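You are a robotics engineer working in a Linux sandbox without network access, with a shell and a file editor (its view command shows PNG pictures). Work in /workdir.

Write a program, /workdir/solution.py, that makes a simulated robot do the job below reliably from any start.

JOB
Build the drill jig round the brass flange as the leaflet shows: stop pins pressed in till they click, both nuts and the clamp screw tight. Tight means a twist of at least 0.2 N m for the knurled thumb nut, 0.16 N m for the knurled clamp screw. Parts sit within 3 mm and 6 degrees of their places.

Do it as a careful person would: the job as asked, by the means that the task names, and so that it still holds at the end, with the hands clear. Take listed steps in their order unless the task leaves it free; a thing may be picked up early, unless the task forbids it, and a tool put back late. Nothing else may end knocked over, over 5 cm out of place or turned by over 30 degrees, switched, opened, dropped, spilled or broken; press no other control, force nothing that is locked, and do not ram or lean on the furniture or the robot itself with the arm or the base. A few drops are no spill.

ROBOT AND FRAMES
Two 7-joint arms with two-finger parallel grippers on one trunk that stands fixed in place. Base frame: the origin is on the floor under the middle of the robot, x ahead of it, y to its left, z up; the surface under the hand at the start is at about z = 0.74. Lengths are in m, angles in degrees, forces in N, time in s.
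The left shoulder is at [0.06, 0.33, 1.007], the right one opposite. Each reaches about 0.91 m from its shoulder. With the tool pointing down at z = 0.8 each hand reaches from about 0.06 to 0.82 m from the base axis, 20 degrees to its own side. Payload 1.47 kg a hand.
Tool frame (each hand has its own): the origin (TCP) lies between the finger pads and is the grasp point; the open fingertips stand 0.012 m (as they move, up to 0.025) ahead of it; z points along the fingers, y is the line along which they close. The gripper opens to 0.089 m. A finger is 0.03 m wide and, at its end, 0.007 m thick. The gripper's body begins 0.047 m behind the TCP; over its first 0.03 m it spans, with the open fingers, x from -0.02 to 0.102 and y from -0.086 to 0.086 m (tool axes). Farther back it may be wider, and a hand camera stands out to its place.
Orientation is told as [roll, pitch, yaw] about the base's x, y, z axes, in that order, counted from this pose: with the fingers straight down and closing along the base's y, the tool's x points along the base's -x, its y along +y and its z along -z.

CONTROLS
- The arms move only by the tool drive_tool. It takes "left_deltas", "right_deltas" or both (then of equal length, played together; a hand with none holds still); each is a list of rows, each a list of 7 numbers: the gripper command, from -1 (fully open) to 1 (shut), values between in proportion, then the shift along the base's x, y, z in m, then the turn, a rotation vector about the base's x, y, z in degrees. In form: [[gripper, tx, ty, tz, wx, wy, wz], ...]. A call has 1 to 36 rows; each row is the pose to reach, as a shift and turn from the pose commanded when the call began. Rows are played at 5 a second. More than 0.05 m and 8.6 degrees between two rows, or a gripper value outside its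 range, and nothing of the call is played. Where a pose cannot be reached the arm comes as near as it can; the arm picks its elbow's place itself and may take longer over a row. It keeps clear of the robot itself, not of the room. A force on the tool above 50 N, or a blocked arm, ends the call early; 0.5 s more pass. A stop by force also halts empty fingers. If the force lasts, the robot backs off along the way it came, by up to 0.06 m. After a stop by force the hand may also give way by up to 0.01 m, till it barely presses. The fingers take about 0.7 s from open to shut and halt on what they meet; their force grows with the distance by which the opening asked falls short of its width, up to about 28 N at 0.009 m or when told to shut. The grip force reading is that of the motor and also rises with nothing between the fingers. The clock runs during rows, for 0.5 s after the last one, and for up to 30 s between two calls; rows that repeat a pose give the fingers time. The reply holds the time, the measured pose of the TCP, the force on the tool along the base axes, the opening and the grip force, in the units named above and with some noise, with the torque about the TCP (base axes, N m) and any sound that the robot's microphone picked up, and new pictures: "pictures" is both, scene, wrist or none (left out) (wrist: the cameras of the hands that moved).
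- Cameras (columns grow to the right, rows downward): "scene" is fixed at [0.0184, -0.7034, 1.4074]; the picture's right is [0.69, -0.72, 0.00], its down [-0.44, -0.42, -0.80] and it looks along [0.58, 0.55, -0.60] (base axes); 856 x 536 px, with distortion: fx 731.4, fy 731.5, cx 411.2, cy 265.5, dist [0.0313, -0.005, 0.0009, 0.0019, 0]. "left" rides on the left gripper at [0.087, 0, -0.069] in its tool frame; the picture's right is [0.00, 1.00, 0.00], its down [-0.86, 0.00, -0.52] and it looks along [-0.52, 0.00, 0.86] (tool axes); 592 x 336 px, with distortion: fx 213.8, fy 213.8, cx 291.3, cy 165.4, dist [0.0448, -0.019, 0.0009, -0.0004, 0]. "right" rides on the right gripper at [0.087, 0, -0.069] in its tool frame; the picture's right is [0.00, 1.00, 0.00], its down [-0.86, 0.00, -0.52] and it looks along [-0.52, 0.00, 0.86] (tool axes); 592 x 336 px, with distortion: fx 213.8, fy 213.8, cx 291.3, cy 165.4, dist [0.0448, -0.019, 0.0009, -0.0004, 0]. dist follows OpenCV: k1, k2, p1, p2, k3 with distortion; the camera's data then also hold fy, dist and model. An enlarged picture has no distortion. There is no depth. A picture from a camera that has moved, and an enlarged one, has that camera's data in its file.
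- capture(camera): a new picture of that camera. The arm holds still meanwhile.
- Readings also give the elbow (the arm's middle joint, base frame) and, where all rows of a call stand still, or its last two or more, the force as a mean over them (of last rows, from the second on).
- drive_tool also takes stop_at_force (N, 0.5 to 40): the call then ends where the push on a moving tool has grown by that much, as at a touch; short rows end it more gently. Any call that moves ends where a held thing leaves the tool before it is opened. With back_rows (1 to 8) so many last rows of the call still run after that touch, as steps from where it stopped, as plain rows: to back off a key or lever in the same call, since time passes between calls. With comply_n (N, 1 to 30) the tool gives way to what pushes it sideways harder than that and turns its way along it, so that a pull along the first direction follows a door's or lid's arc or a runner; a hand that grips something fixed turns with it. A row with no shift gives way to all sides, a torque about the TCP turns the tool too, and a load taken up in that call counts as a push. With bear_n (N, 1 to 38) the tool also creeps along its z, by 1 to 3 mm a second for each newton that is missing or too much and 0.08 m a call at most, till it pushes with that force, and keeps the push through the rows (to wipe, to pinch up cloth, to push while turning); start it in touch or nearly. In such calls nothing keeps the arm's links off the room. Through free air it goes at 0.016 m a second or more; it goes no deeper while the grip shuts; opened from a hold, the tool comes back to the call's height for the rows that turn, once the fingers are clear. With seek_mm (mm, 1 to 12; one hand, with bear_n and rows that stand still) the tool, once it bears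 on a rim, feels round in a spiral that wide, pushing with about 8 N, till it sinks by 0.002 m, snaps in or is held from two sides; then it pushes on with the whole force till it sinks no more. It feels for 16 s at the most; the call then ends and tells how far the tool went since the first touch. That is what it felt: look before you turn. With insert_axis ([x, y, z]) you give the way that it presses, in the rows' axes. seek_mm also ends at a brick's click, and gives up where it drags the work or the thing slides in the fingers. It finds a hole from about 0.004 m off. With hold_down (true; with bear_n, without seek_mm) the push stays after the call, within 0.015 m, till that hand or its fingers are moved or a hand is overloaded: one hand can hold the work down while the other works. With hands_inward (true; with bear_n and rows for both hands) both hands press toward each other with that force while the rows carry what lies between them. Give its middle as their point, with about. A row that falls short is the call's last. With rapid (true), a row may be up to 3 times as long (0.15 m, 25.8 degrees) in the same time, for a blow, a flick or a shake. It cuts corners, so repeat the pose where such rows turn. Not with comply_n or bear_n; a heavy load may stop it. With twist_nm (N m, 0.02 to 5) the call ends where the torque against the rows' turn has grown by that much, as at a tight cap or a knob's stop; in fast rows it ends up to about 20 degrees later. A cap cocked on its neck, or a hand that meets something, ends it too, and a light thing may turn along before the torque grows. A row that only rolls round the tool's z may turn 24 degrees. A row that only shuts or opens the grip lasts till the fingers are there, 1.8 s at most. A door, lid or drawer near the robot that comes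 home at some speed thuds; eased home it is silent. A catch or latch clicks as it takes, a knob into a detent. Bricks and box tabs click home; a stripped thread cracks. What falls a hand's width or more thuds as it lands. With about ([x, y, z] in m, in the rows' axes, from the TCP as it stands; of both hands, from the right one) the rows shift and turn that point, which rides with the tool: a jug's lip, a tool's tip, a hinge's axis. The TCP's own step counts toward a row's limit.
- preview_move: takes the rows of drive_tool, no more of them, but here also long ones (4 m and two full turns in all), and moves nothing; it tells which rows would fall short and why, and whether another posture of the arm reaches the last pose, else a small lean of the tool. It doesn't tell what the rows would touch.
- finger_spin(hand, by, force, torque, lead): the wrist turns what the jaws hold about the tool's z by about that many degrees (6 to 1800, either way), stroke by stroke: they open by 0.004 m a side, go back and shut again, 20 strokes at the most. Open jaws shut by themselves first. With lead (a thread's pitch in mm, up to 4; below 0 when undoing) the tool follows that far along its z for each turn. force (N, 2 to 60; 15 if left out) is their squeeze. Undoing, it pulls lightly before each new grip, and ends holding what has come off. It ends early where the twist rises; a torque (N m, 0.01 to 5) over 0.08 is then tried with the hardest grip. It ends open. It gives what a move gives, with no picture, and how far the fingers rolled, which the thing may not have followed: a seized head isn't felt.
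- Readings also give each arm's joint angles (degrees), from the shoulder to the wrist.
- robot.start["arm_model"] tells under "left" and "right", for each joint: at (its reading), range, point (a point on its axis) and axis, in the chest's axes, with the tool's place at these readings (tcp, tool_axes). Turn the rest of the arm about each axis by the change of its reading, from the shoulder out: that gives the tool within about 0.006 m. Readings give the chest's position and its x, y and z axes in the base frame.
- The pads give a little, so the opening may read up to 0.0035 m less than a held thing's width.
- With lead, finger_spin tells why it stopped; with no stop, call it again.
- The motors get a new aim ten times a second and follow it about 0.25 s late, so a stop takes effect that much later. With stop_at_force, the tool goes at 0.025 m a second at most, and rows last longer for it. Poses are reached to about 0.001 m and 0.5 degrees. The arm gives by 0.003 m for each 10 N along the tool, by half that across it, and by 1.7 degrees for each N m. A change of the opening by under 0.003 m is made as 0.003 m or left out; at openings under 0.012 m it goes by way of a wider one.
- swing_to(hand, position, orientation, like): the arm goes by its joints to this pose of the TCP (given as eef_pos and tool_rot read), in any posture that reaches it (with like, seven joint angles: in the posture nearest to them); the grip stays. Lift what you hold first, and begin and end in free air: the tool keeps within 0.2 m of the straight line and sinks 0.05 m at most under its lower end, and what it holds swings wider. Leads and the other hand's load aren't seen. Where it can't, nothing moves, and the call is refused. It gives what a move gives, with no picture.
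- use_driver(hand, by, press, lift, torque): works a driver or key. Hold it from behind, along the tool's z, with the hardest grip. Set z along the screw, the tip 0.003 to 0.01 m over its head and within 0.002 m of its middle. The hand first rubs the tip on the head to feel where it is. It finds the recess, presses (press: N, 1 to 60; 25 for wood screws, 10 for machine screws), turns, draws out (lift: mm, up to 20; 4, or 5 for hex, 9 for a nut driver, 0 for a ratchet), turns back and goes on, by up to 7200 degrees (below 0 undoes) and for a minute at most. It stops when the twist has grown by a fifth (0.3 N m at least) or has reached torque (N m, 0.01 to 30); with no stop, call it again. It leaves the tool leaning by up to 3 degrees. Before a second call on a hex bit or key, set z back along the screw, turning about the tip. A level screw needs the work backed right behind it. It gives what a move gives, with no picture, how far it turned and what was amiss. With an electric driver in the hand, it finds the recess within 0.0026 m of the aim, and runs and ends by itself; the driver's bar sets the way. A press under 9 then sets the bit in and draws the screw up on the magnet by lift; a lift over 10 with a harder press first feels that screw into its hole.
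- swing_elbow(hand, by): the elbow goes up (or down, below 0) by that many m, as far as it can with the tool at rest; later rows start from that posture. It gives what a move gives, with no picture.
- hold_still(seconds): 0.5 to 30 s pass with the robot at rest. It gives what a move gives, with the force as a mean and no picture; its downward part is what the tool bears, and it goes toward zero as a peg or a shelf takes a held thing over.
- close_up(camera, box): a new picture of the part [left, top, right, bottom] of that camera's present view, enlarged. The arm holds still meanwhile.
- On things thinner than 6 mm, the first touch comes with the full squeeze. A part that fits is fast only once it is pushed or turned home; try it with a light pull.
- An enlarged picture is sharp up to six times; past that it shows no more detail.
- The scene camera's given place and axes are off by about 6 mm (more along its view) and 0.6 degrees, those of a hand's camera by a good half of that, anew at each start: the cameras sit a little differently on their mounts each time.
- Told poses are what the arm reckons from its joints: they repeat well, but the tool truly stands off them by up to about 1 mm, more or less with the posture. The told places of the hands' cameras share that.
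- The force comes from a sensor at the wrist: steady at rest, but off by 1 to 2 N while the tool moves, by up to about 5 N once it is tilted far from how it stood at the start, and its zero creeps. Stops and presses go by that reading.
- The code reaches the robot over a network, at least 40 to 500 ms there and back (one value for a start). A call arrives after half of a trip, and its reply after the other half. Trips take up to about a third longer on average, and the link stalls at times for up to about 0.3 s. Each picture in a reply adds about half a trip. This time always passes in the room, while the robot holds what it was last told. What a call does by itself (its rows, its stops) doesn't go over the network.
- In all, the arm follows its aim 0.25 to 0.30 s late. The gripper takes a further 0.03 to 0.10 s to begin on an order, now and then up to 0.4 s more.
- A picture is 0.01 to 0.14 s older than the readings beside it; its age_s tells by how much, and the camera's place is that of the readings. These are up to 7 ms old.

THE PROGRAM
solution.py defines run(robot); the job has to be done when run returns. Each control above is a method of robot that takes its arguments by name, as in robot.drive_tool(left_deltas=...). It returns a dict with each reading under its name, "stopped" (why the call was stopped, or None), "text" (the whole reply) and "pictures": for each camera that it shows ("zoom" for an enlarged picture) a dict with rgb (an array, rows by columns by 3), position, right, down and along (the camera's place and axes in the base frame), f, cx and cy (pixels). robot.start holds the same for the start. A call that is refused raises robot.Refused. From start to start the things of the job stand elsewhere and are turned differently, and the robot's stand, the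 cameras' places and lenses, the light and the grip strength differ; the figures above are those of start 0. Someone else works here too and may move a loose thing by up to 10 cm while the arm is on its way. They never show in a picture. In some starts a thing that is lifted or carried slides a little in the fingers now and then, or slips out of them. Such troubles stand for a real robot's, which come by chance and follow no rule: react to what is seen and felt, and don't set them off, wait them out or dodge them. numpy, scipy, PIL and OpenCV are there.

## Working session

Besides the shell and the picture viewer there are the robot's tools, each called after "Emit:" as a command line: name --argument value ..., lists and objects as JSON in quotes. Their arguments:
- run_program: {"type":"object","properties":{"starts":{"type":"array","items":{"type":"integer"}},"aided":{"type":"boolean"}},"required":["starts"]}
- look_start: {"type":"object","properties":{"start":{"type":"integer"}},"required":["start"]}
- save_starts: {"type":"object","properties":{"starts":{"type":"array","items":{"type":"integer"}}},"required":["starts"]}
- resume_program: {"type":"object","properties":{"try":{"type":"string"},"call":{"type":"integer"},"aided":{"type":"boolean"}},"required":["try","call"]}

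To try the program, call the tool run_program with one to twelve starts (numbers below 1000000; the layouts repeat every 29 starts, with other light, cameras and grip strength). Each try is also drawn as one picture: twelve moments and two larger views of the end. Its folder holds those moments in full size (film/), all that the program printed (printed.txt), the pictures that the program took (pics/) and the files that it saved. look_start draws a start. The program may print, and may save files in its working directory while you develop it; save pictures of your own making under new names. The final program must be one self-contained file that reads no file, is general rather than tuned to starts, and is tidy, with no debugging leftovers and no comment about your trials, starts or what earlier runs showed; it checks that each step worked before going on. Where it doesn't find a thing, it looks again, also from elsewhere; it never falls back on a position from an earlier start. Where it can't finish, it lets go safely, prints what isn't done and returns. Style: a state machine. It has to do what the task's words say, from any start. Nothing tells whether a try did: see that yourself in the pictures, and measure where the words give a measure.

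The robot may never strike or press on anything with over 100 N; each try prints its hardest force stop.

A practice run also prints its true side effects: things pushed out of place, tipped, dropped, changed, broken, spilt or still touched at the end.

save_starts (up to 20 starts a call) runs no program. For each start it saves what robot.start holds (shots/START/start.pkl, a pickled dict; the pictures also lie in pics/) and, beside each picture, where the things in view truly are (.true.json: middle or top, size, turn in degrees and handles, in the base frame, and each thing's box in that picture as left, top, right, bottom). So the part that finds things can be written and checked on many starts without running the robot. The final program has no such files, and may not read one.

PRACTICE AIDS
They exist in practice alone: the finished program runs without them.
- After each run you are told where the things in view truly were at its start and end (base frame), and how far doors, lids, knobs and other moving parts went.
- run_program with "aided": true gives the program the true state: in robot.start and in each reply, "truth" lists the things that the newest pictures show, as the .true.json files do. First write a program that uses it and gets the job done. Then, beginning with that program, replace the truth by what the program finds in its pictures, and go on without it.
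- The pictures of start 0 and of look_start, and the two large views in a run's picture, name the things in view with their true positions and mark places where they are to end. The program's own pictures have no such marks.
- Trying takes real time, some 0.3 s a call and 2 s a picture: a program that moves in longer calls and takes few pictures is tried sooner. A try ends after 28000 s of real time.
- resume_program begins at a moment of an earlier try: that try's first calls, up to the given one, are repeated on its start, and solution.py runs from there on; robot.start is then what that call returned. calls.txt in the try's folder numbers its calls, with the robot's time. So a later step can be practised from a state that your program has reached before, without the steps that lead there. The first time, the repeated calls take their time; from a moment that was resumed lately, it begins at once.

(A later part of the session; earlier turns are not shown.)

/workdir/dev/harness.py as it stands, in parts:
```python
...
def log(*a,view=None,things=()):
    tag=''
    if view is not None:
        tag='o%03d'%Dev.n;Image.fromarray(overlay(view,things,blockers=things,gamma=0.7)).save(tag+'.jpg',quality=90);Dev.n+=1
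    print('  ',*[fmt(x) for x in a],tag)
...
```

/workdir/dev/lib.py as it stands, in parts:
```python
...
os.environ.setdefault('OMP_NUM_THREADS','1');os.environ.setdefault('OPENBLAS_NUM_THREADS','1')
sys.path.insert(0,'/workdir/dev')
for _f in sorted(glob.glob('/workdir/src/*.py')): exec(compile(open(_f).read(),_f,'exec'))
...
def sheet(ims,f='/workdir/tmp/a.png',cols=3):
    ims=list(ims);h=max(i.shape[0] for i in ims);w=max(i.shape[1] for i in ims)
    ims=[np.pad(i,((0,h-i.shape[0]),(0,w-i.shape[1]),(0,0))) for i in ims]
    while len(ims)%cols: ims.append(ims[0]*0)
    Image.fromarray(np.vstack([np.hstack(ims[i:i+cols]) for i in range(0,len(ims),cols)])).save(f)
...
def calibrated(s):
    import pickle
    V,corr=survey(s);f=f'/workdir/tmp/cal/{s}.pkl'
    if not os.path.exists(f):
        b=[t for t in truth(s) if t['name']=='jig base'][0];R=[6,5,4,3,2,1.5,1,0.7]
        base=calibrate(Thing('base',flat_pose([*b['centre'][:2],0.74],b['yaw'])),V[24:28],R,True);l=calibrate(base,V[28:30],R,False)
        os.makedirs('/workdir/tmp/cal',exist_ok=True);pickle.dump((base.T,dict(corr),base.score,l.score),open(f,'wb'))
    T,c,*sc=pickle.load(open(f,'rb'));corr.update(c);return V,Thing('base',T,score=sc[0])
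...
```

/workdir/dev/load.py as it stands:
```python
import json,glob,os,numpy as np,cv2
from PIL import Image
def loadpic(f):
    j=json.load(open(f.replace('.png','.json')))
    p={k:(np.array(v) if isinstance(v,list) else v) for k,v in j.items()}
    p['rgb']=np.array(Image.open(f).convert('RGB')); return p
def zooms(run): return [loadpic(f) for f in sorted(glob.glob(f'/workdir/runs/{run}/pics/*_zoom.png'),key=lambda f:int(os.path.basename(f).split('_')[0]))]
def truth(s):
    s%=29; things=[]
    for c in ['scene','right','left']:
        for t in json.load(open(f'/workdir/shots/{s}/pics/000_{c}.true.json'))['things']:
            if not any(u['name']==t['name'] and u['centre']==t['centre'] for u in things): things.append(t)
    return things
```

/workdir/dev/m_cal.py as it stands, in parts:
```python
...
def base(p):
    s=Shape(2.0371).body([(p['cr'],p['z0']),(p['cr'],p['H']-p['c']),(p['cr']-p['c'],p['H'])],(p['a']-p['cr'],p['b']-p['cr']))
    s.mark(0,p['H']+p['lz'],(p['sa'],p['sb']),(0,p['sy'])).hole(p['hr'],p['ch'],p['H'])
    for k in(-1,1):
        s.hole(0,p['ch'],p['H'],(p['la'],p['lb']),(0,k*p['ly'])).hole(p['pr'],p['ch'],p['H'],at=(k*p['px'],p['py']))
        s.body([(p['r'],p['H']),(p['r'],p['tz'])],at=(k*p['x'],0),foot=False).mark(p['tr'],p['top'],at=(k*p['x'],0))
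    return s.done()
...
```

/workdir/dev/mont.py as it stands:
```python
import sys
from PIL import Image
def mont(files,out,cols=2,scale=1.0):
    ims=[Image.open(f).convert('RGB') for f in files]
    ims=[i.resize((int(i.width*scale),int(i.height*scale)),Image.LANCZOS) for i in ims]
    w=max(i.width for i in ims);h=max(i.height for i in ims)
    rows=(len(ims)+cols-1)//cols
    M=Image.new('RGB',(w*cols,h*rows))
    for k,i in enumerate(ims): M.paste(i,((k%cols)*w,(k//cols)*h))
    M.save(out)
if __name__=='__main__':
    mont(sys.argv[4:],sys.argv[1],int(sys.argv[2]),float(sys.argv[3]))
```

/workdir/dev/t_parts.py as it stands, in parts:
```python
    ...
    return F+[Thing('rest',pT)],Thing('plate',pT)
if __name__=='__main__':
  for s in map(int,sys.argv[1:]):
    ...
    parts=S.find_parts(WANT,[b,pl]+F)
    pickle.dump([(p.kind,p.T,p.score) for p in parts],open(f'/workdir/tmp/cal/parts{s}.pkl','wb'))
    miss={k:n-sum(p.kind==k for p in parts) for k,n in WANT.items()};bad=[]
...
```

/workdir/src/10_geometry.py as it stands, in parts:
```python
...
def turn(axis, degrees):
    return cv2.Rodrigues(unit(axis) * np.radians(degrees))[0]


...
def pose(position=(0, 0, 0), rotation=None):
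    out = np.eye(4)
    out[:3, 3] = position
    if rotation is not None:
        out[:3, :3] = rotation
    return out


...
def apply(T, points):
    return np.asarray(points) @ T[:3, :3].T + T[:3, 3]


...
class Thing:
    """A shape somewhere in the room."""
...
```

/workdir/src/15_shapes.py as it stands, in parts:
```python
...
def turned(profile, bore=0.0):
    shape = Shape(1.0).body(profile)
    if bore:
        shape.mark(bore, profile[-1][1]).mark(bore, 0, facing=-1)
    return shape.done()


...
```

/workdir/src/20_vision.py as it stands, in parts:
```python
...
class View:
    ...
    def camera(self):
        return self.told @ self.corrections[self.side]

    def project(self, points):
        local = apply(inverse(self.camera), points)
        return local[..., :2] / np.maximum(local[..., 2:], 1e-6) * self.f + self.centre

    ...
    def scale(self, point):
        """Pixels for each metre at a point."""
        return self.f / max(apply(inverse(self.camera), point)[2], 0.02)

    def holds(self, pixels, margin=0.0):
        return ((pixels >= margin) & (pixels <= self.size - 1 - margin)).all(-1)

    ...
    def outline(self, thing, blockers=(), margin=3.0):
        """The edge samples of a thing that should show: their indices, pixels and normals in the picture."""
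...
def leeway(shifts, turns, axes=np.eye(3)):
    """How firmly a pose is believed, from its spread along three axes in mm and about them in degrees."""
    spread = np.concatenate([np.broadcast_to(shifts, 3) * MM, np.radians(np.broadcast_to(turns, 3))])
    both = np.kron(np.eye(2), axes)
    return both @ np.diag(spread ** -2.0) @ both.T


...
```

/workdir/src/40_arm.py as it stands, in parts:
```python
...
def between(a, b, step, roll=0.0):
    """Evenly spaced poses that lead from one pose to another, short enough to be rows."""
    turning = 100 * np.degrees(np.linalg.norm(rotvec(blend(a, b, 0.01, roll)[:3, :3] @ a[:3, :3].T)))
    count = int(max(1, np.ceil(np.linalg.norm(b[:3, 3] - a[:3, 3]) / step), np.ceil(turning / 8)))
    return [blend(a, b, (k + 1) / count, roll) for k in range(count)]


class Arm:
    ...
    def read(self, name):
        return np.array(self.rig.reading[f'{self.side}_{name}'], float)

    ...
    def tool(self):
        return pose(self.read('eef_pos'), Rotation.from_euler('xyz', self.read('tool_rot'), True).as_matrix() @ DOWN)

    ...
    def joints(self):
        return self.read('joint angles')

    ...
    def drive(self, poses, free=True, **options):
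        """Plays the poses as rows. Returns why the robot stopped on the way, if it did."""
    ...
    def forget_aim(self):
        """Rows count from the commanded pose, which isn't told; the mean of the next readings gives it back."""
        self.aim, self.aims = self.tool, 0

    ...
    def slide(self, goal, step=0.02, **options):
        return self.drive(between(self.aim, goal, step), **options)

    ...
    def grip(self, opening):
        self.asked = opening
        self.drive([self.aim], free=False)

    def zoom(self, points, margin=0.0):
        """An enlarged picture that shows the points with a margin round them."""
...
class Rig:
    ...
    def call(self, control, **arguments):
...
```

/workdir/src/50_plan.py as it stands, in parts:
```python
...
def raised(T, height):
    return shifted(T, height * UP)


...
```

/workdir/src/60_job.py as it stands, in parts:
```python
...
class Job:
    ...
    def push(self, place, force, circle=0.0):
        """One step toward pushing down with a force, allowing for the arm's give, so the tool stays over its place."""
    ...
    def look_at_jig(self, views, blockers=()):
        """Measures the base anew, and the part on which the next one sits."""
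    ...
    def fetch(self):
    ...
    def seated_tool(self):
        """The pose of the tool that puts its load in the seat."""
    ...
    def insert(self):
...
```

View /workdir/tmp/a.png

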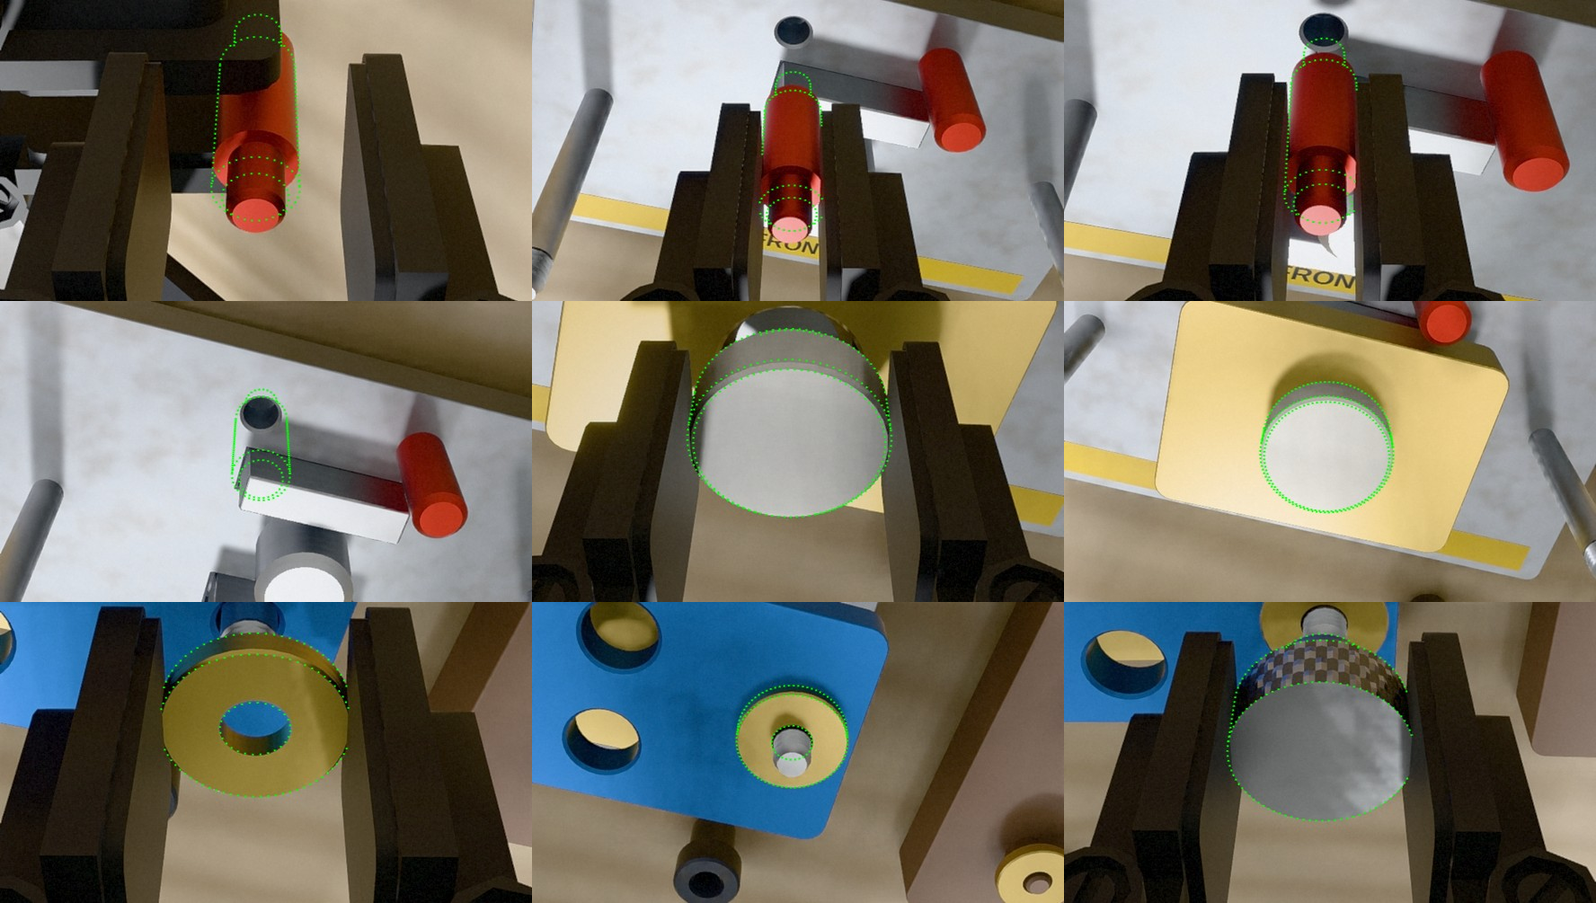

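```bash
cd /workdir
awk '{print $1,$2,$3}' runs/021_start0/moves.txt >/dev/null; grep -E "^(30[2-4]|40[2-4]|46[4-6]|47[0-4]|37[6-8]|28[2-4]|33[3-5]) " runs/021_start0/moves.txt | cut -c1-200; tail -n 8 tmp/parts.txt
cat > solution.py <<'F'
import sys; sys.path.insert(0,'/workdir/dev')
from oracle0 import *
def patch(job):
    def exp():
        arm=job.right;tool=job.seated_tool();rig=job.rig
        def rep(tag): log(tag,arm.tool[:3,3]-tool[:3,3],arm.force-job.tare,arm.read('moment'),arm.joints[6],arm.opening)
        def pic():
            v=arm.zoom(apply(job.seat_pose,SHAPES['nut'].skin),0.02);job.look_at_jig([arm.zoom(job.base.skin)]);log('pic',view=v,things=[Thing('nut',job.seat_pose)])
        arm.drive(between(arm.aim,tool,0.001),stop_at_force=2.5,free=False);rep('touch')
        job.push(tool[:3,3],3);rep('push')
        for k in range(3):
            r=rig.call('finger_spin',hand='right',by=[360,1800,1800][k],lead=1.25,torque=0.25);arm.forget_aim();print(r['text'].split('\n')[-3:],r['stopped'],list(r));rep('spun')
            arm.asked=arm.opening;pic()
        arm.load=None
        arm.slide(raised(arm.aim,0.05));arm.grip(0.089);pic()
    return exp
def run(robot):
    drive(robot,resume='/workdir/runs/021_start0/st/474.pkl',patch=patch,real=1200)
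F
```

```text
282 drive_tool right 8 {'stop_at_force': 5} [0.493, -0.0651, 0.7794] [0.1, 0.0, -113.0] [0.5, 0.5, 0.2] [-0.08, 0.04, 0.02] 0.0889 [3.0, 26.8, 29.3, 119.2, -20.8, 38.8, -20.9] t=430.8 []
283 drive_tool right 1 {} [0.4929, -0.0656, 0.7797] [0.6, -0.2, -112.8] [1.0, 0.9, 0.1] [-0.15, 0.13, 0.02] 0.0799 [3.3, 26.6, 29.0, 119.4, -21.3, 38.7, -20.6] t=432.5 []
284 drive_tool right 5 {} [0.4929, -0.0653, 0.8045] [0.6, -0.2, -112.9] [0.4, 0.2, -5.2] [-0.04, 0.04, 0.02] 0.0799 [0.2, 24.0, 32.7, 119.0, -20.1, 42.0, -21.4] t=434.3 []
302 drive_tool right 9 {'stop_at_force': 5} [0.5234, 0.0657, 0.7712] [0.0, -0.2, -120.2] [0.3, 0.3, 0.1] [-0.05, 0.01, 0.02] 0.0446 [16.9, 45.1, 29.5, 91.3, -26.8, 51.0, -3.3] t=457.6 []
303 drive_tool right 1 {} [0.5234, 0.0657, 0.7713] [0.0, -0.2, -120.2] [0.5, 0.1, 0.1] [-0.02, 0.03, 0.02] 0.032 [16.9, 45.1, 29.5, 91.3, -26.8, 50.9, -3.3] t=458.9 []
304 drive_tool right 5 {} [0.5231, 0.0656, 0.7963] [0.0, -0.2, -120.2] [0.1, 0.1, -0.3] [-0.02, -0.03, 0.02] 0.032 [16.4, 42.6, 30.5, 91.2, -25.5, 53.4, -4.1] t=460.6 []
333 drive_tool right 8 {'stop_at_force': 5} [0.611, -0.0394, 0.8061] [0.2, -0.2, -149.8] [0.5, 0.6, -0.3] [-0.1, 0.04, 0.04] 0.0338 [11.3, 42.0, 21.6, 86.9, -17.8, 54.7, 8.0] t=500.6 []
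334 drive_tool right 1 {} [0.6108, -0.0393, 0.8061] [0.2, -0.2, -149.8] [0.5, 0.7, 0.3] [-0.08, 0.06, 0.04] 0.0202 [11.3, 42.0, 21.6, 86.9, -17.8, 54.7, 8.0] t=501.6 []
335 drive_tool right 5 {} [0.6108, -0.0393, 0.831] [0.2, -0.2, -149.8] [0.7, -0.2, -0.7] [0.02, 0.09, 0.01] 0.0202 [11.1, 39.9, 22.1, 86.1, -16.9, 57.5, 7.5] t=503.4 []
376 drive_tool right 8 {'stop_at_force': 5} [0.7119, -0.2369, 0.7777] [0.0, -0.2, -100.5] [0.6, 0.0, 0.1] [0.0, 0.05, 0.02] 0.0695 [-6.7, 52.1, 22.1, 74.5, -20.9, 57.4, -60.5] t=559.8 []
377 drive_tool right 1 {} [0.7119, -0.2367, 0.778] [0.0, -0.2, -100.5] [0.9, 0.2, 0.1] [-0.04, 0.09, 0.03] 0.0562 [-6.7, 52.1, 22.2, 74.5, -20.9, 57.5, -60.5] t=561.5 []
378 drive_tool right 5 {} [0.7114, -0.237, 0.8036] [0.0, -0.2, -100.5] [0.4, -0.3, -2.6] [0.05, 0.05, 0.02] 0.0562 [-7.0, 49.8, 22.7, 74.2, -20.1, 60.0, -60.9] t=563.2 []
402 drive_tool right 8 {'stop_at_force': 5} [0.4939, -0.4481, 0.7949] [-0.1, 0.6, 165.1] [0.4, 0.1, 0.1] [-0.01, 0.02, 0.02] 0.0374 [-26.7, 12.8, 11.3, 133.4, -4.3, 33.5, 2.7] t=596.8 []
403 drive_tool right 1 {} [0.4938, -0.448, 0.7949] [-0.1, 0.6, 165.1] [0.6, 0.1, 0.3] [-0.01, 0.06, 0.02] 0.0238 [-26.7, 12.8, 11.3, 133.4, -4.3, 33.5, 2.7] t=597.9 []
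404 drive_tool right 5 {} [0.4934, -0.448, 0.8195] [-0.1, 0.6, 165.1] [0.3, -0.3, -0.4] [0.04, 0.02, 0.02] 0.0238 [-26.9, 9.4, 11.6, 132.8, -2.9, 37.4, 1.7] t=599.6 []
464 drive_tool right 9 {'stop_at_force': 5} [0.5502, -0.45, 0.7957] [0.2, 0.3, 165.0] [0.7, -0.4, -0.4] [0.05, 0.08, 0.01] 0.0421 [-26.9, 21.5, 13.6, 120.5, -8.3, 38.5, 7.3] t=684.0 []
465 drive_tool right 1 {} [0.5502, -0.4496, 0.7957] [0.2, 0.3, 165.0] [0.7, -0.3, -0.2] [0.02, 0.06, 0.02] 0.0281 [-26.9, 21.5, 13.6, 120.5, -8.3, 38.5, 7.2] t=685.3 []
466 drive_tool right 5 {} [0.5497, -0.4494, 0.8204] [0.2, 0.3, 165.0] [0.8, -0.2, -0.9] [0.03, 0.09, 0.01] 0.0281 [-27.3, 18.5, 14.1, 120.0, -6.9, 41.9, 6.3] t=687.0 []
470 close_up right
471 drive_tool right 4 {} [0.545, -0.2988, 0.8593] [0.1, 0.4, -179.8] [0.1, 0.0, -0.8] [0.0, 0.0, 0.03] 0.0281 [-17.4, 11.6, 21.8, 122.5, -6.1, 46.4, 8.0] t=691.7 []
472 close_up right
473 close_up right
474 drive_tool right 2 {} [0.5453, -0.2985, 0.855] [0.1, 0.4, -179.8] [0.6, 0.0, -0.7] [0.0, 0.05, 0.03] 0.0281 [-17.3, 12.1, 21.6, 122.8, -6.4, 45.8, 8.2] t=693.6 []
14 missing {'flange': 1} bad [('flange', [0.649, -0.014, 0.763], 9000)] low [('pad', 0.49)] 55
15 missing {} bad [] low [('pad', 0.48), ('screw', 0.42)] 59
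16 missing {'flange': 1, 'screw': 1} bad [('flange', [0.476, 0.054, 0.748], 9000)] low [] 55
17 missing {'flange': 1} bad [('flange', [0.425, 0.056, 0.76], 9000)] low [('screw', 0.43)] 59
18 missing {'screw': 1} bad [('bar', [0.419, -0.219, 0.748], 290), ('washer', [0.501, -0.453, 0.774], 5), ('pillar', [0.468, -0.244, 0.76], 3), ('spigot', [0.446, -0.153, 0.755], 4), ('pad', [0.76, -0.318, 0.747], 3), ('bush', [0.464, -0.285, 0.754], 4)] low [('pillar', 0.48), ('nut', 0.46), ('bush', 0.48)] 50
19 missing {'flange': 1, 'bush': 1, 'screw': 1} bad [('bar', [0.554, 0.07, 0.748], 200), ('flange', [0.451, -0.025, 0.761], 9000), ('bush', [0.627, -0.519, 0.749], 6), ('bush', [0.68, -0.52, 0.754], 47)] low [('bush', 0.44)] 58
20 missing {'screw': 1} bad [('pillar', [0.756, 0.11, 0.76], 3), ('pin', [0.836, 0.072, 0.746], 3)] low [('pad', 0.45)] 48
21 missing {'screw': 1} bad [] low [('pad', 0.44)] 73
```

Emit:
resume_program --try "021_start0" --call 474

```text
start 0: the program ran to its end; ended at 849 s after 15 calls; force stops 0; side effects: none; picture: runs/022_start0/film.png
truly, at the start (base frame, m): jig base middle [0.545, -0.233, 0.78], turned -90.0 degrees; rest bar middle [0.579, 0.038, 0.748], turned -175.0 degrees; spacer pillar middle [0.611, -0.039, 0.778], turned -87.0 degrees; thick washer middle [0.496, -0.388, 0.774], turned -91.0 degrees; rest bar middle [0.656, -0.119, 0.748], turned -62.0 degrees; spacer pillar middle [0.413, -0.077, 0.76], turned 79.0 degrees; thick washer middle [0.494, -0.448, 0.774], turned -91.0 degrees; centre spigot middle [0.735, -0.128, 0.752], turned 180.0 degrees; brass flange middle [0.493, -0.065, 0.766], turned -23.0 degrees; clamp pad middle [0.523, 0.065, 0.747], turned -178.0 degrees; drill bush middle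 [0.647, -0.341, 0.749], turned 31.0 degrees; drill bush middle [0.39, -0.201, 0.754], turned 39.0 degrees; drill bush middle [0.64, -0.509, 0.754], turned -85.0 degrees; drill bush middle [0.461, -0.294, 0.754], turned 20.0 degrees; bush plate middle [0.712, -0.237, 0.761], turned -100.0 degrees; stop pin middle [0.44, -0.145, 0.746], turned -22.0 degrees
truly, at the end (base frame, m): jig base middle [0.545, -0.233, 0.78], turned -90.0 degrees; rest bar middle [0.526, -0.233, 0.762], turned -90.0 degrees; spacer pillar middle [0.546, -0.299, 0.778], turned -118.0 degrees; thick washer middle [0.545, -0.167, 0.81], turned -78.0 degrees; spacer pillar middle [0.545, -0.167, 0.778], turned 50.0 degrees; thick washer middle [0.545, -0.299, 0.81], turned -62.0 degrees; brass flange middle [0.544, -0.234, 0.778], turned -89.0 degrees; clamp pad middle [0.543, -0.234, 0.788], turned 137.0 degrees; drill bush middle [0.647, -0.341, 0.749], turned 31.0 degrees; drill bush middle [0.39, -0.201, 0.754], turned 39.0 degrees; drill bush middle [0.64, -0.509, 0.754], turned -85.0 degrees; drill bush middle [0.461, -0.294, 0.754], turned 20.0 degrees; bush plate middle [0.545, -0.233, 0.803], turned -90.0 degrees; stop pin middle [0.58, -0.253, 0.767], turned 105.0 degrees; stop pin middle [0.639, -0.2, 0.746], turned 106.0 degrees; knurled thumb nut middle [0.553, -0.389, 0.773], turned -91.0 degrees
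```

```bash
cd /workdir; cat runs/022_start0/log.txt | cut -c1-900; cut -c1-520 runs/022_start0/moves.txt; tail -n 8 tmp/parts.txt; cd runs/022_start0; python ../../dev/mont.py /workdir/tmp/a.png 4 0.7 o0*.jpg
```

```text
exp 474 t=694 thumb nut 1
   touch [-0.8, 0.2, 6.7]mm [-0.5, -0.2, 0.2] [0.04, 0.13, 0.05] 8.20 28.1mm 
   push [-0.7, 0.2, 6.7]mm [-2.8, 0.6, 2.8] [0.05, 0.14, 0.02] 8.20 28.1mm 
['chest axes: [[1.0, 0.0, 0.0], [0.0, 1.0, 0.0], [0.0, 0.0, 1.0]]', 'fingers rolled: 360.0', 'strokes: 4'] None ['stopped', 'text', 'clock', 'left_eef_pos', 'left_tool_rot', 'left_ft_force', 'left_mean force', 'left_moment', 'left_gripper_width', 'left_grip_force', 'left_joint angles', 'left_elbow', 'right_eef_pos', 'right_tool_rot', 'right_ft_force', 'right_mean force', 'right_moment', 'right_gripper_width', 'right_grip_force', 'right_joint angles', 'right_elbow', 'chest position', 'chest axes', 'fingers rolled', 'strokes', 'pictures']
   spun [0.4, 0.2, 5.8]mm [-0.3, -0.4, 0.3] [0.06, 0.01, 0.01] 6.40 41.8mm 
   base [0.5, 0.3, 0.1, -0.0, -0.0, 0.1] 0.71 o000
   pic o001
['chest axes: [[1.0, 0.0, 0.0], [0.0, 1.0, 0.0], [0.0, 0.0, 1.0]]', 'fingers rolled: 1050.0', 'strokes: 7'] None ['stopped', 'text', 'clock', 'left_eef_pos', 'left_tool_rot', 'left_ft_force', 'left_mean force', 'left_moment', 'left_gripper_width', 'left_grip_force', 'left_joint angles', 'left_elbow', 'right_eef_pos', 'right_tool_rot', 'right_ft_force', 'right_mean force', 'right_moment', 'right_gripper_width', 'right_grip_force', 'right_joint angles', 'right_elbow', 'chest position', 'chest axes', 'fingers rolled', 'strokes', 'pictures']
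   spun [-0.5, -0.2, 2.8]mm [-0.2, -0.6, 0.3] [0.09, 0.01, 0.02] 150.80 41.8mm 
   base [-0.1, 0.1, 0.2, 0.0, -0.0, -0.2] 0.76 o002
   pic o003
['fingers rolled: 678.0', 'strokes: 6', 'stopped: the twist at the wrist rose to the torque asked for'] the twist at the wrist rose to the torque asked for ['stopped', 'text', 'clock', 'left_eef_pos', 'left_tool_rot', 'left_ft_force', 'left_mean force', 'left_moment', 'left_gripper_width', 'left_grip_force', 'left_joint angles', 'left_elbow', 'right_eef_pos', 'right_tool_rot', 'right_ft_force', 'right_mean force', 'right_moment', 'right_gripper_width', 'right_grip_force', 'right_joint angles', 'right_elbow', 'chest position', 'chest axes', 'fingers rolled', 'strokes', 'pictures']
   spun [-0.3, 0.4, 0.0]mm [-0.5, -0.3, 0.5] [0.05, -0.02, 0.03] 83.20 41.8mm 
   base [-0.1, -0.4, -0.0, 0.0, 0.0, 0.1] 0.75 o004
   pic o005
   base [0.4, 0.1, 0.1, 0.0, 0.0, -0.1] 0.80 o006
   pic o007
end 489 cpu 3 real 864
475 drive_tool right 11 {'stop_at_force': 2.5} [0.5445, -0.2991, 0.8515] [0.1, 0.3, -179.8] [0.1, -0.2, -0.5] [0.04, 0.13, 0.05] 0.0281 [-17.2, 12.4, 21.5, 123.0, -6.6, 45.3, 8.2] t=695.2 ["stopped in row 5 (right hand): the force on the tool changed by as much as was asked; the commanded pose now lies on the row's line, as far along as the tool got"]
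476 drive_tool right 2 {} [0.5446, -0.2991, 0.8515] [0.1, 0.2, -179.8] [-2.2, 0.6, 2.1] [0.05, 0.14, 0.02] 0.0281 [-17.2, 12.5, 21.5, 122.9, -6.6, 45.4, 8.2] t=696.3 []
477 finger_spin right 0 {'hand': 'right', 'by': 360, 'lead': 1.25, 'torque': 0.25} [0.5457, -0.2991, 0.8506] [0.2, 0.7, -179.9] [0.3, -0.4, -0.4] [0.06, 0.01, 0.01] 0.0418 [-8.4, 11.9, 12.5, 123.3, -3.9, 44.5, 6.4] t=724.0 ['fingers rolled: 360.0', 'strokes: 4']
478 close_up right
479 close_up right
480 finger_spin right 0 {'hand': 'right', 'by': 1800, 'lead': 1.25, 'torque': 0.25} [0.5448, -0.2995, 0.8476] [0.4, 0.2, 29.9] [0.4, -0.6, -0.4] [0.09, 0.01, 0.02] 0.0418 [14.9, 12.6, -11.8, 122.5, 3.9, 45.5, 150.8] t=787.7 ['fingers rolled: 1050.0', 'strokes: 7']
481 close_up right
482 close_up right
483 finger_spin right 0 {'hand': 'right', 'by': 1800, 'lead': 1.25, 'torque': 0.25} [0.545, -0.2989, 0.8448] [-0.2, -0.4, 98.5] [0.1, -0.3, -0.2] [0.05, -0.02, 0.03] 0.0418 [9.8, 12.5, -6.5, 123.2, 2.6, 44.2, 83.2] t=845.1 ['fingers rolled: 678.0', 'strokes: 6', 'stopped: the twist at the wrist rose to the torque asked for']
484 close_up right
485 close_up right
486 drive_tool right 3 {} [0.545, -0.2984, 0.8947] [-0.3, -0.3, 98.5] [0.3, -0.4, -0.2] [0.06, 0.0, 0.03] 0.0418 [10.0, 7.7, -6.7, 120.3, 1.6, 51.9, 83.9] t=847.1 []
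487 drive_tool right 1 {} [0.5451, -0.2985, 0.8946] [-0.3, -0.4, 98.5] [0.2, -0.5, -0.2] [0.08, -0.01, 0.03] 0.0889 [10.0, 7.7, -6.7, 120.2, 1.6, 51.9, 83.9] t=848.4 []
488 close_up right
489 close_up right
21 missing {'screw': 1} bad [] low [('pad', 0.44)] 73
22 missing {'screw': 1} bad [] low [] 71
23 missing {'screw': 1} bad [] low [] 55
24 missing {'screw': 1} bad [('bar', [0.635, -0.107, 0.759], 126)] low [('pad', 0.45)] 57
25 missing {} bad [] low [('screw', 0.42)] 31
26 missing {'flange': 1} bad [('flange', [0.497, 0.022, 0.76], 9000)] low [('pad', 0.41), ('screw', 0.46)] 41
27 missing {'screw': 1} bad [('bar', [0.693, 0.059, 0.748], 4)] low [] 48
28 missing {'screw': 1} bad [('bar', [0.745, 0.028, 0.766], 4), ('pillar', [0.746, 0.112, 0.76], 3), ('bar', [0.409, -0.206, 0.748], 409)] low [('flange', 0.47), ('pad', 0.45)] 49
```

View /workdir/tmp/a.png

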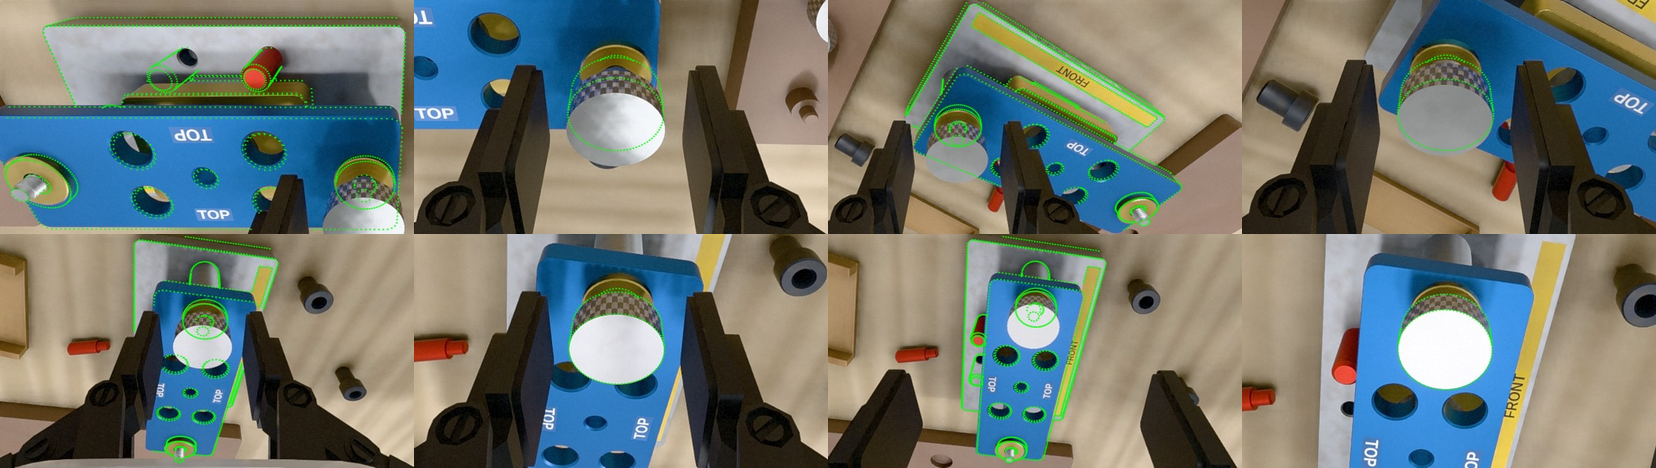

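```bash
cd /workdir
cat > dev/t_show.py <<'E'
# t_show.py layout:x,y ... -> crops of the survey views round a spot, with the parts found there
import lib
from lib import *
import pickle
from t_parts import fixtures
def crops(s,p,parts,n=4,half=0.04,size=260):
    V,b=calibrated(s);out=[]
    for v in sorted(V[:24],key=lambda v:np.linalg.norm(v.camera[:3,3]-p)):
        c=v.project(p)
        if v.holds(c,-5) and len(out)<n:
            k=size/(2*half*v.scale(p));M=np.array([[k,0,size/2-k*c[0]],[0,k,size/2-k*c[1]]])
            im=cv2.warpAffine((255*(v.rgb/255.)**0.75).astype(np.uint8),M,(size,size),flags=cv2.INTER_CUBIC)
            for t in parts:
                if np.linalg.norm(t.middle-p)<0.08:
                    for u in v.outline(t)[1][::2]: cv2.circle(im,tuple(np.round((M@[*u,1])*16).astype(int).tolist()),6,(0,255,0),-1,cv2.LINE_AA,4)
            cv2.putText(im,f'{s} v{V.index(v)}',(3,14),0,0.45,(255,255,0));out.append(im)
    return out+[np.zeros((size,size,3),np.uint8)]*(n-len(out))
if __name__=='__main__':
    ims=[]
    for a in sys.argv[1:]:
        s,xy=a.split(':');s=int(s);xy=[float(v) for v in xy.split(',')]
        parts=[Thing(k,T) for k,T,_ in pickle.load(open(f'/workdir/tmp/cal/parts{s}.pkl','rb'))]
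        ims+=crops(s,np.array([*xy[:2],0.755]),parts,3,xy[2] if len(xy)>2 else 0.035)
    sheet(ims,cols=6)
E
for s in 0 1 3 6 8 9 12 21; do echo $s; grep brass tmp/cal/parts$s.log | grep -v "washer', np.float64(0.[5-9]" | cut -c1-150 | head -8; done
```

```text
0
blob brass 4450.365 [ 0.497 -0.059  0.76 ] ('flange', np.float64(0.78), array([ 0.493, -0.065,  0.767]))
blob brass 225.772 [0.645 0.47  0.76 ] ('washer', np.float64(0.44), array([0.654, 0.486, 0.744]))
blob brass 223.977 [0.606 0.471 0.76 ] ('washer', np.float64(0.43), array([0.607, 0.484, 0.748]))
blob brass 193.345 [0.685 0.471 0.76 ] ('washer', np.float64(0.48), array([0.691, 0.484, 0.748]))
blob brass 181.327 [ 0.763 -0.376  0.76 ] None
blob brass 169.816 [ 0.681 -0.493  0.76 ] ('screw', np.float64(0.52), array([ 0.687, -0.499,  0.75 ]))
blob brass 150.793 [ 0.76  -0.451  0.76 ] None
blob brass 109.722 [0.553 0.468 0.76 ] ('screw', np.float64(0.21), array([0.559, 0.484, 0.749]))
1
blob brass 4445.279 [ 0.486 -0.072  0.76 ] ('flange', np.float64(0.77), array([ 0.482, -0.065,  0.766]))
blob brass 2276.352 [ 0.926 -0.502  0.76 ] ('screw', np.float64(0.1), array([ 0.929, -0.496,  0.751]))
blob brass 425.461 [0.551 0.419 0.76 ] ('screw', np.float64(0.27), array([0.557, 0.432, 0.748]))
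blob brass 336.481 [0.503 0.408 0.76 ] ('washer', np.float64(0.31), array([0.514, 0.427, 0.743]))
blob brass 217.45 [0.644 0.419 0.76 ] ('washer', np.float64(0.44), array([0.66 , 0.432, 0.748]))
blob brass 211.414 [0.604 0.419 0.76 ] ('washer', np.float64(0.39), array([0.61 , 0.431, 0.745]))
blob brass 182.013 [0.683 0.419 0.76 ] ('screw', np.float64(0.14), array([0.682, 0.432, 0.751]))
blob brass 166.996 [ 0.575 -0.384  0.76 ] ('screw', np.float64(0.41), array([ 0.572, -0.383,  0.754]))
3
blob brass 804.383 [0.419 0.046 0.76 ] ('flange', np.float64(0.25), array([0.423, 0.034, 0.749]))
blob brass 777.727 [0.46  0.037 0.76 ] ('flange', np.float64(0.32), array([0.455, 0.037, 0.763]))
blob brass 710.338 [0.462 0.046 0.76 ] ('flange', np.float64(0.32), array([0.464, 0.034, 0.766]))
blob brass 644.254 [ 0.908 -0.472  0.76 ] None
blob brass 639.512 [0.423 0.047 0.76 ] ('flange', np.float64(0.24), array([0.431, 0.056, 0.748]))
blob brass 555.171 [ 0.951 -0.479  0.76 ] ('flange', np.float64(0.24), array([ 0.944, -0.484,  0.773]))
blob brass 231.429 [0.607 0.471 0.76 ] ('washer', np.float64(0.43), array([0.614, 0.487, 0.744]))
blob brass 230.237 [0.646 0.471 0.76 ] ('washer', np.float64(0.45), array([0.655, 0.487, 0.744]))
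6
blob brass 1359.416 [ 0.479 -0.003  0.76 ] ('flange', np.float64(0.76), array([ 0.476, -0.011,  0.766]))
blob brass 482.823 [ 0.757 -0.405  0.76 ] None
blob brass 246.077 [ 0.636 -0.467  0.76 ] ('flange', np.float64(0.07), array([ 0.641, -0.472,  0.79 ]))
blob brass 234.856 [ 0.641 -0.318  0.76 ] ('screw', np.float64(0.23), array([ 0.637, -0.306,  0.75 ]))
blob brass 198.62 [0.687 0.525 0.76 ] ('washer', np.float64(0.42), array([0.696, 0.545, 0.744]))
blob brass 155.074 [ 0.633 -0.3    0.76 ] ('washer', np.float64(0.3), array([ 0.639, -0.302,  0.748]))
blob brass 153.267 [ 0.635 -0.299  0.76 ] ('washer', np.float64(0.3), array([ 0.637, -0.3  ,  0.747]))
blob brass 146.781 [ 0.632 -0.299  0.76 ] ('washer', np.float64(0.31), array([ 0.637, -0.3  ,  0.747]))
8
blob brass 1014.614 [ 0.461 -0.01   0.76 ] ('flange', np.float64(0.69), array([ 0.456, -0.005,  0.747]))
blob brass 519.336 [ 0.944 -0.422  0.76 ] ('flange', np.float64(0.17), array([ 0.944, -0.417,  0.769]))
blob brass 247.118 [ 0.822 -0.472  0.76 ] ('washer', np.float64(0.46), array([ 0.827, -0.478,  0.742]))
blob brass 231.284 [0.657 0.525 0.76 ] ('washer', np.float64(0.49), array([0.659, 0.541, 0.748]))
blob brass 140.044 [ 0.763 -0.457  0.76 ] None
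blob brass 89.767 [ 0.956 -0.448  0.76 ] None
blob brass 68.364 [ 0.757 -0.095  0.76 ] None
blob brass 63.62 [ 0.899 -0.406  0.76 ] None
9
blob brass 4150.294 [ 0.486 -0.046  0.76 ] ('flange', np.float64(0.77), array([ 0.49 , -0.045,  0.747]))
blob brass 249.296 [ 0.799 -0.483  0.76 ] ('washer', np.float64(0.48), array([ 0.814, -0.484,  0.748]))
blob brass 224.256 [ 0.956 -0.422  0.76 ] None
blob brass 166.696 [ 0.755 -0.464  0.76 ] None
blob brass 165.994 [ 0.548 -0.132  0.76 ] None
blob brass 63.162 [ 0.955 -0.444  0.76 ] None
blob brass 39.789 [0.66  0.522 0.76 ] ('washer', np.float64(0.48), array([0.664, 0.544, 0.748]))
blob brass 32.511 [0.694 0.525 0.76 ] ('screw', np.float64(0.34), array([0.703, 0.543, 0.751]))
12
blob brass 4237.263 [ 0.48  -0.121  0.76 ] ('flange', np.float64(0.79), array([ 0.483, -0.12 ,  0.749]))
blob brass 390.387 [0.604 0.471 0.76 ] ('screw', np.float64(0.22), array([0.607, 0.481, 0.75 ]))
blob brass 328.051 [ 0.955 -0.477  0.76 ] None
blob brass 295.379 [ 0.689 -0.293  0.76 ] ('screw', np.float64(0.38), array([ 0.687, -0.297,  0.754]))
blob brass 244.202 [0.553 0.46  0.76 ] ('washer', np.float64(0.19), array([0.567, 0.477, 0.743]))
blob brass 208.493 [0.658 0.471 0.76 ] ('washer', np.float64(0.44), array([0.669, 0.488, 0.742]))
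blob brass 134.573 [ 0.684 -0.298  0.76 ] ('screw', np.float64(0.38), array([ 0.687, -0.297,  0.754]))
blob brass 121.487 [ 0.757 -0.143  0.76 ] None
21
blob brass 4309.489 [0.493 0.037 0.76 ] ('flange', np.float64(0.8), array([0.49 , 0.036, 0.765]))
blob brass 417.791 [ 0.952 -0.479  0.76 ] ('flange', np.float64(0.3), array([ 0.948, -0.482,  0.775]))
blob brass 342.39 [ 0.91  -0.459  0.76 ] ('screw', np.float64(0.14), array([ 0.917, -0.456,  0.75 ]))
blob brass 224.175 [0.605 0.473 0.76 ] ('washer', np.float64(0.4), array([0.613, 0.491, 0.742]))
blob brass 220.588 [0.644 0.473 0.76 ] ('washer', np.float64(0.42), array([0.653, 0.489, 0.744]))
blob brass 219.851 [ 0.629 -0.291  0.76 ] ('screw', np.float64(0.34), array([ 0.632, -0.286,  0.754]))
blob brass 186.765 [0.684 0.473 0.76 ] ('washer', np.float64(0.44), array([0.691, 0.487, 0.745]))
blob brass 128.534 [ 0.632 -0.287  0.76 ] ('washer', np.float64(0.25), array([ 0.636, -0.286,  0.748]))
```

```bash
cd /workdir && python dev/t_show.py 0:.687,-.499 1:.572,-.383 6:.637,-.305 8:.825,-.476 9:.81,-.484 12:.687,-.297 21:.632,-.286 3:.439,.042,.06
```

```text
(no output)
```

View /workdir/tmp/a.png

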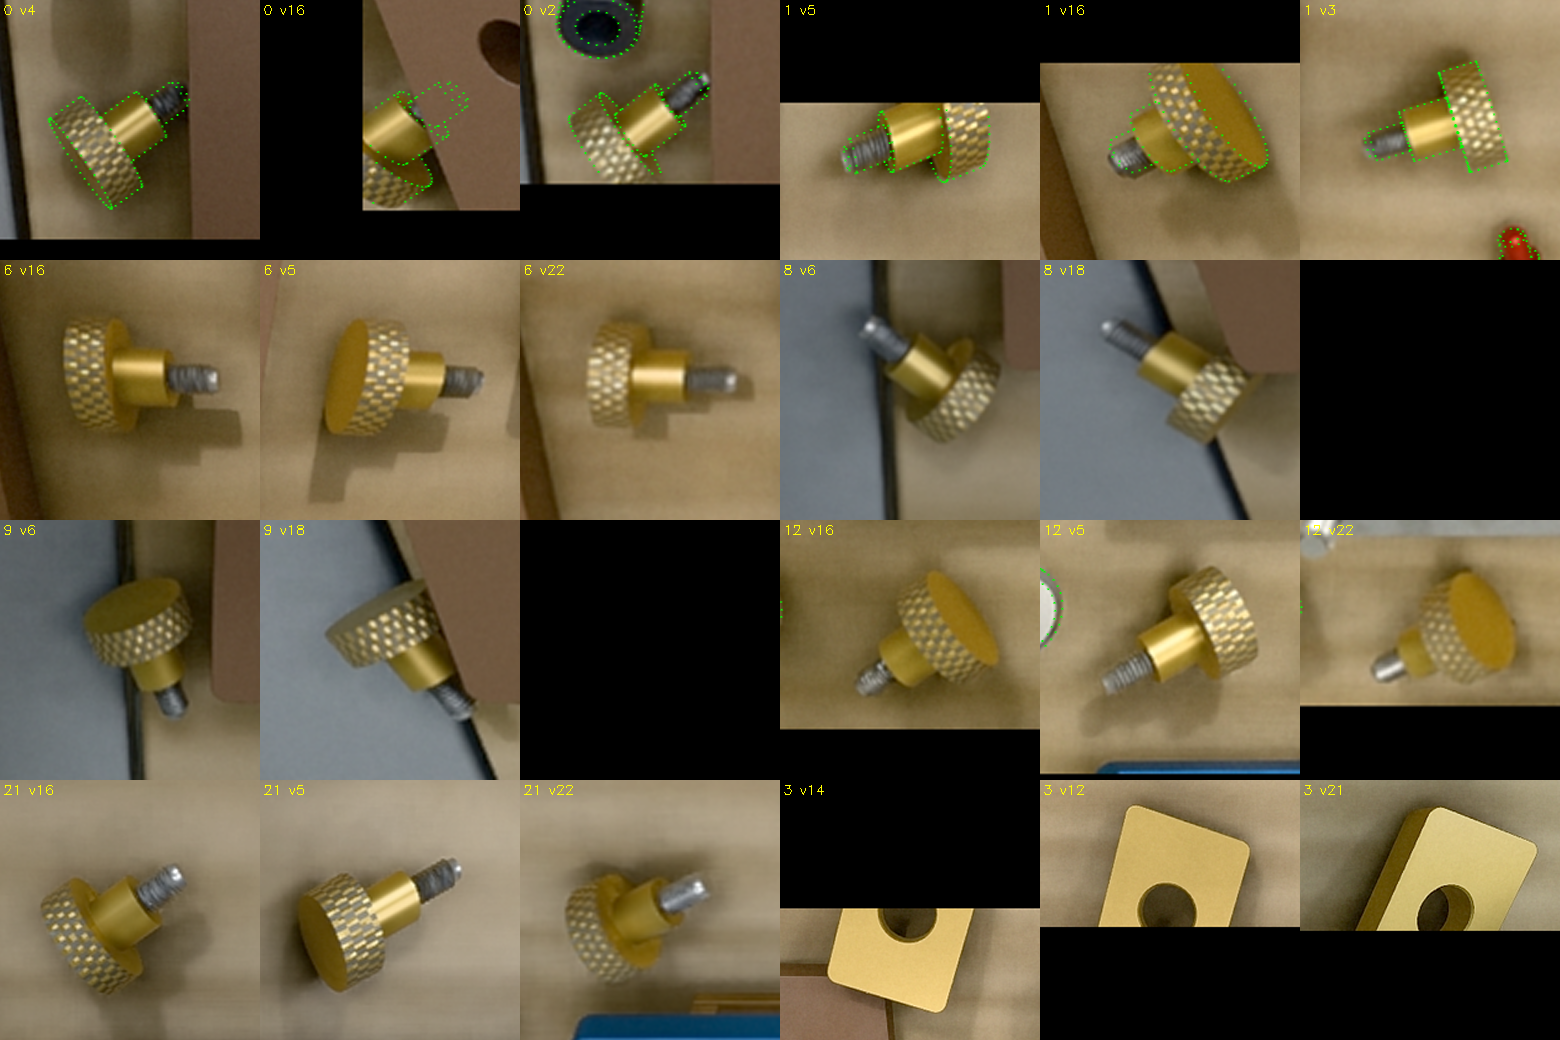

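```bash
cd /workdir && grep -l "clamp screw" shots/*/pics/*.true.json | head -3; python - <<'E'
import sys;sys.path.insert(0,'dev')
from lib import *
import json,glob
seen={}
for f in glob.glob('shots/*/pics/*.true.json'):
    j=json.load(open(f));L=j if isinstance(j,list) else j.get('things',[])
    for t in L:
        seen.setdefault(t['name'],set()).add(tuple(t.get('size',[])))
for k,v in seen.items(): print(k,sorted(v)[:4])
from scipy.optimize import minimize
def mk(p): return turned([(2.8,0),(p[4],1.3),(p[4],p[0]),(p[3],p[0]),(p[3],p[0]+p[1]),(14,p[0]+p[1]),(14,p[0]+p[1]+p[2])])
cases=[]
for s,xy in[(6,(.637,-.305)),(12,(.687,-.297)),(21,(.632,-.286)),(1,(.572,-.383))]:
    V,b=calibrated(s);V=[v for v in V[:24] if v.holds(v.project(np.array([*xy,.754])),10)]
    sh=mk([13.5,12,10,7,4]);best=None
    for yaw in range(0,360,20):
        R=turn(UP,yaw)@turn(Y_AXIS,90);t=Thing('screw',pose(np.array([*xy,.754])-R@sh.middle,R),sh)
        t=fit(t,V,(5,4,3,2,1.5,1),leeway((4,4,1),6))
        if not best or t.score>best.score: best=t
    print(s,len(V),best.score,best.middle,best.axis);cases.append((V,best))
def sc(p):
    sh=mk(p);tot=0
    for V,t in cases:
        u=Thing('screw',t.T@pose((0,0,t.shape.high[2]-sh.high[2])),sh)
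        tot+=np.mean([fit(fit(u,V,(1.5,1),leeway(2,2)),[v],(1,.7),leeway(.7,.3)).score for v in V])
    return tot/len(cases)
p=[13.5,12,10,7,4]
for it in range(2):
  for k,vals in enumerate([(12,13,14,15),(11,12,13),(9.5,10,10.5),(6.5,7,7.5),(3.6,3.8,4)]):
    r=[sc(p[:k]+[v]+p[k+1:]) for v in vals];p[k]=vals[int(np.argmax(r))];print(k,vals,np.round(r,3))
E
python dev/t_show.py 3:.401,-.213 4:.61,-.253 7:.477,-.033 9:.834,.088 11:.688,.085 18:.419,-.219 19:.554,.07 24:.635,-.107 28:.409,-.206 13:.701,-.065
```

```text
jig base [(0.17, 0.1, 0.08)]
rest bar [(0.04, 0.01, 0.016)]
spacer pillar [(0.02, 0.02, 0.04)]
thick washer [(0.024, 0.024, 0.004)]
centre spigot [(0.024, 0.024, 0.03)]
brass flange [(0.08, 0.056, 0.016)]
clamp pad [(0.031, 0.031, 0.014)]
drill bush [(0.021, 0.021, 0.028)]
bush plate [(0.16, 0.056, 0.01)]
stop pin [(0.012, 0.012, 0.038)]
6 5 0.3493018100474073 [ 0.637 -0.303  0.752] [-0.152 -0.986 -0.063]
12 5 0.6169516768144229 [ 0.687 -0.298  0.754] [-0.51  0.86 -0.01]
21 5 0.5302990536958391 [ 0.632 -0.286  0.754] [ 0.484 -0.875 -0.019]
1 4 0.5948335886206597 [ 0.573 -0.384  0.754] [-0.332  0.943 -0.029]
0 (12, 13, 14, 15) [0.578 0.577 0.57  0.552]
1 (11, 12, 13) [0.547 0.578 0.611]
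2 (9.5, 10, 10.5) [0.582 0.611 0.592]
3 (6.5, 7, 7.5) [0.594 0.611 0.581]
4 (3.6, 3.8, 4) [0.614 0.614 0.611]
0 (12, 13, 14, 15) [0.614 0.616 0.603 0.584]
1 (11, 12, 13) [0.564 0.585 0.616]
2 (9.5, 10, 10.5) [0.584 0.616 0.596]
3 (6.5, 7, 7.5) [0.6   0.616 0.585]
4 (3.6, 3.8, 4) [0.616 0.612 0.609]
```

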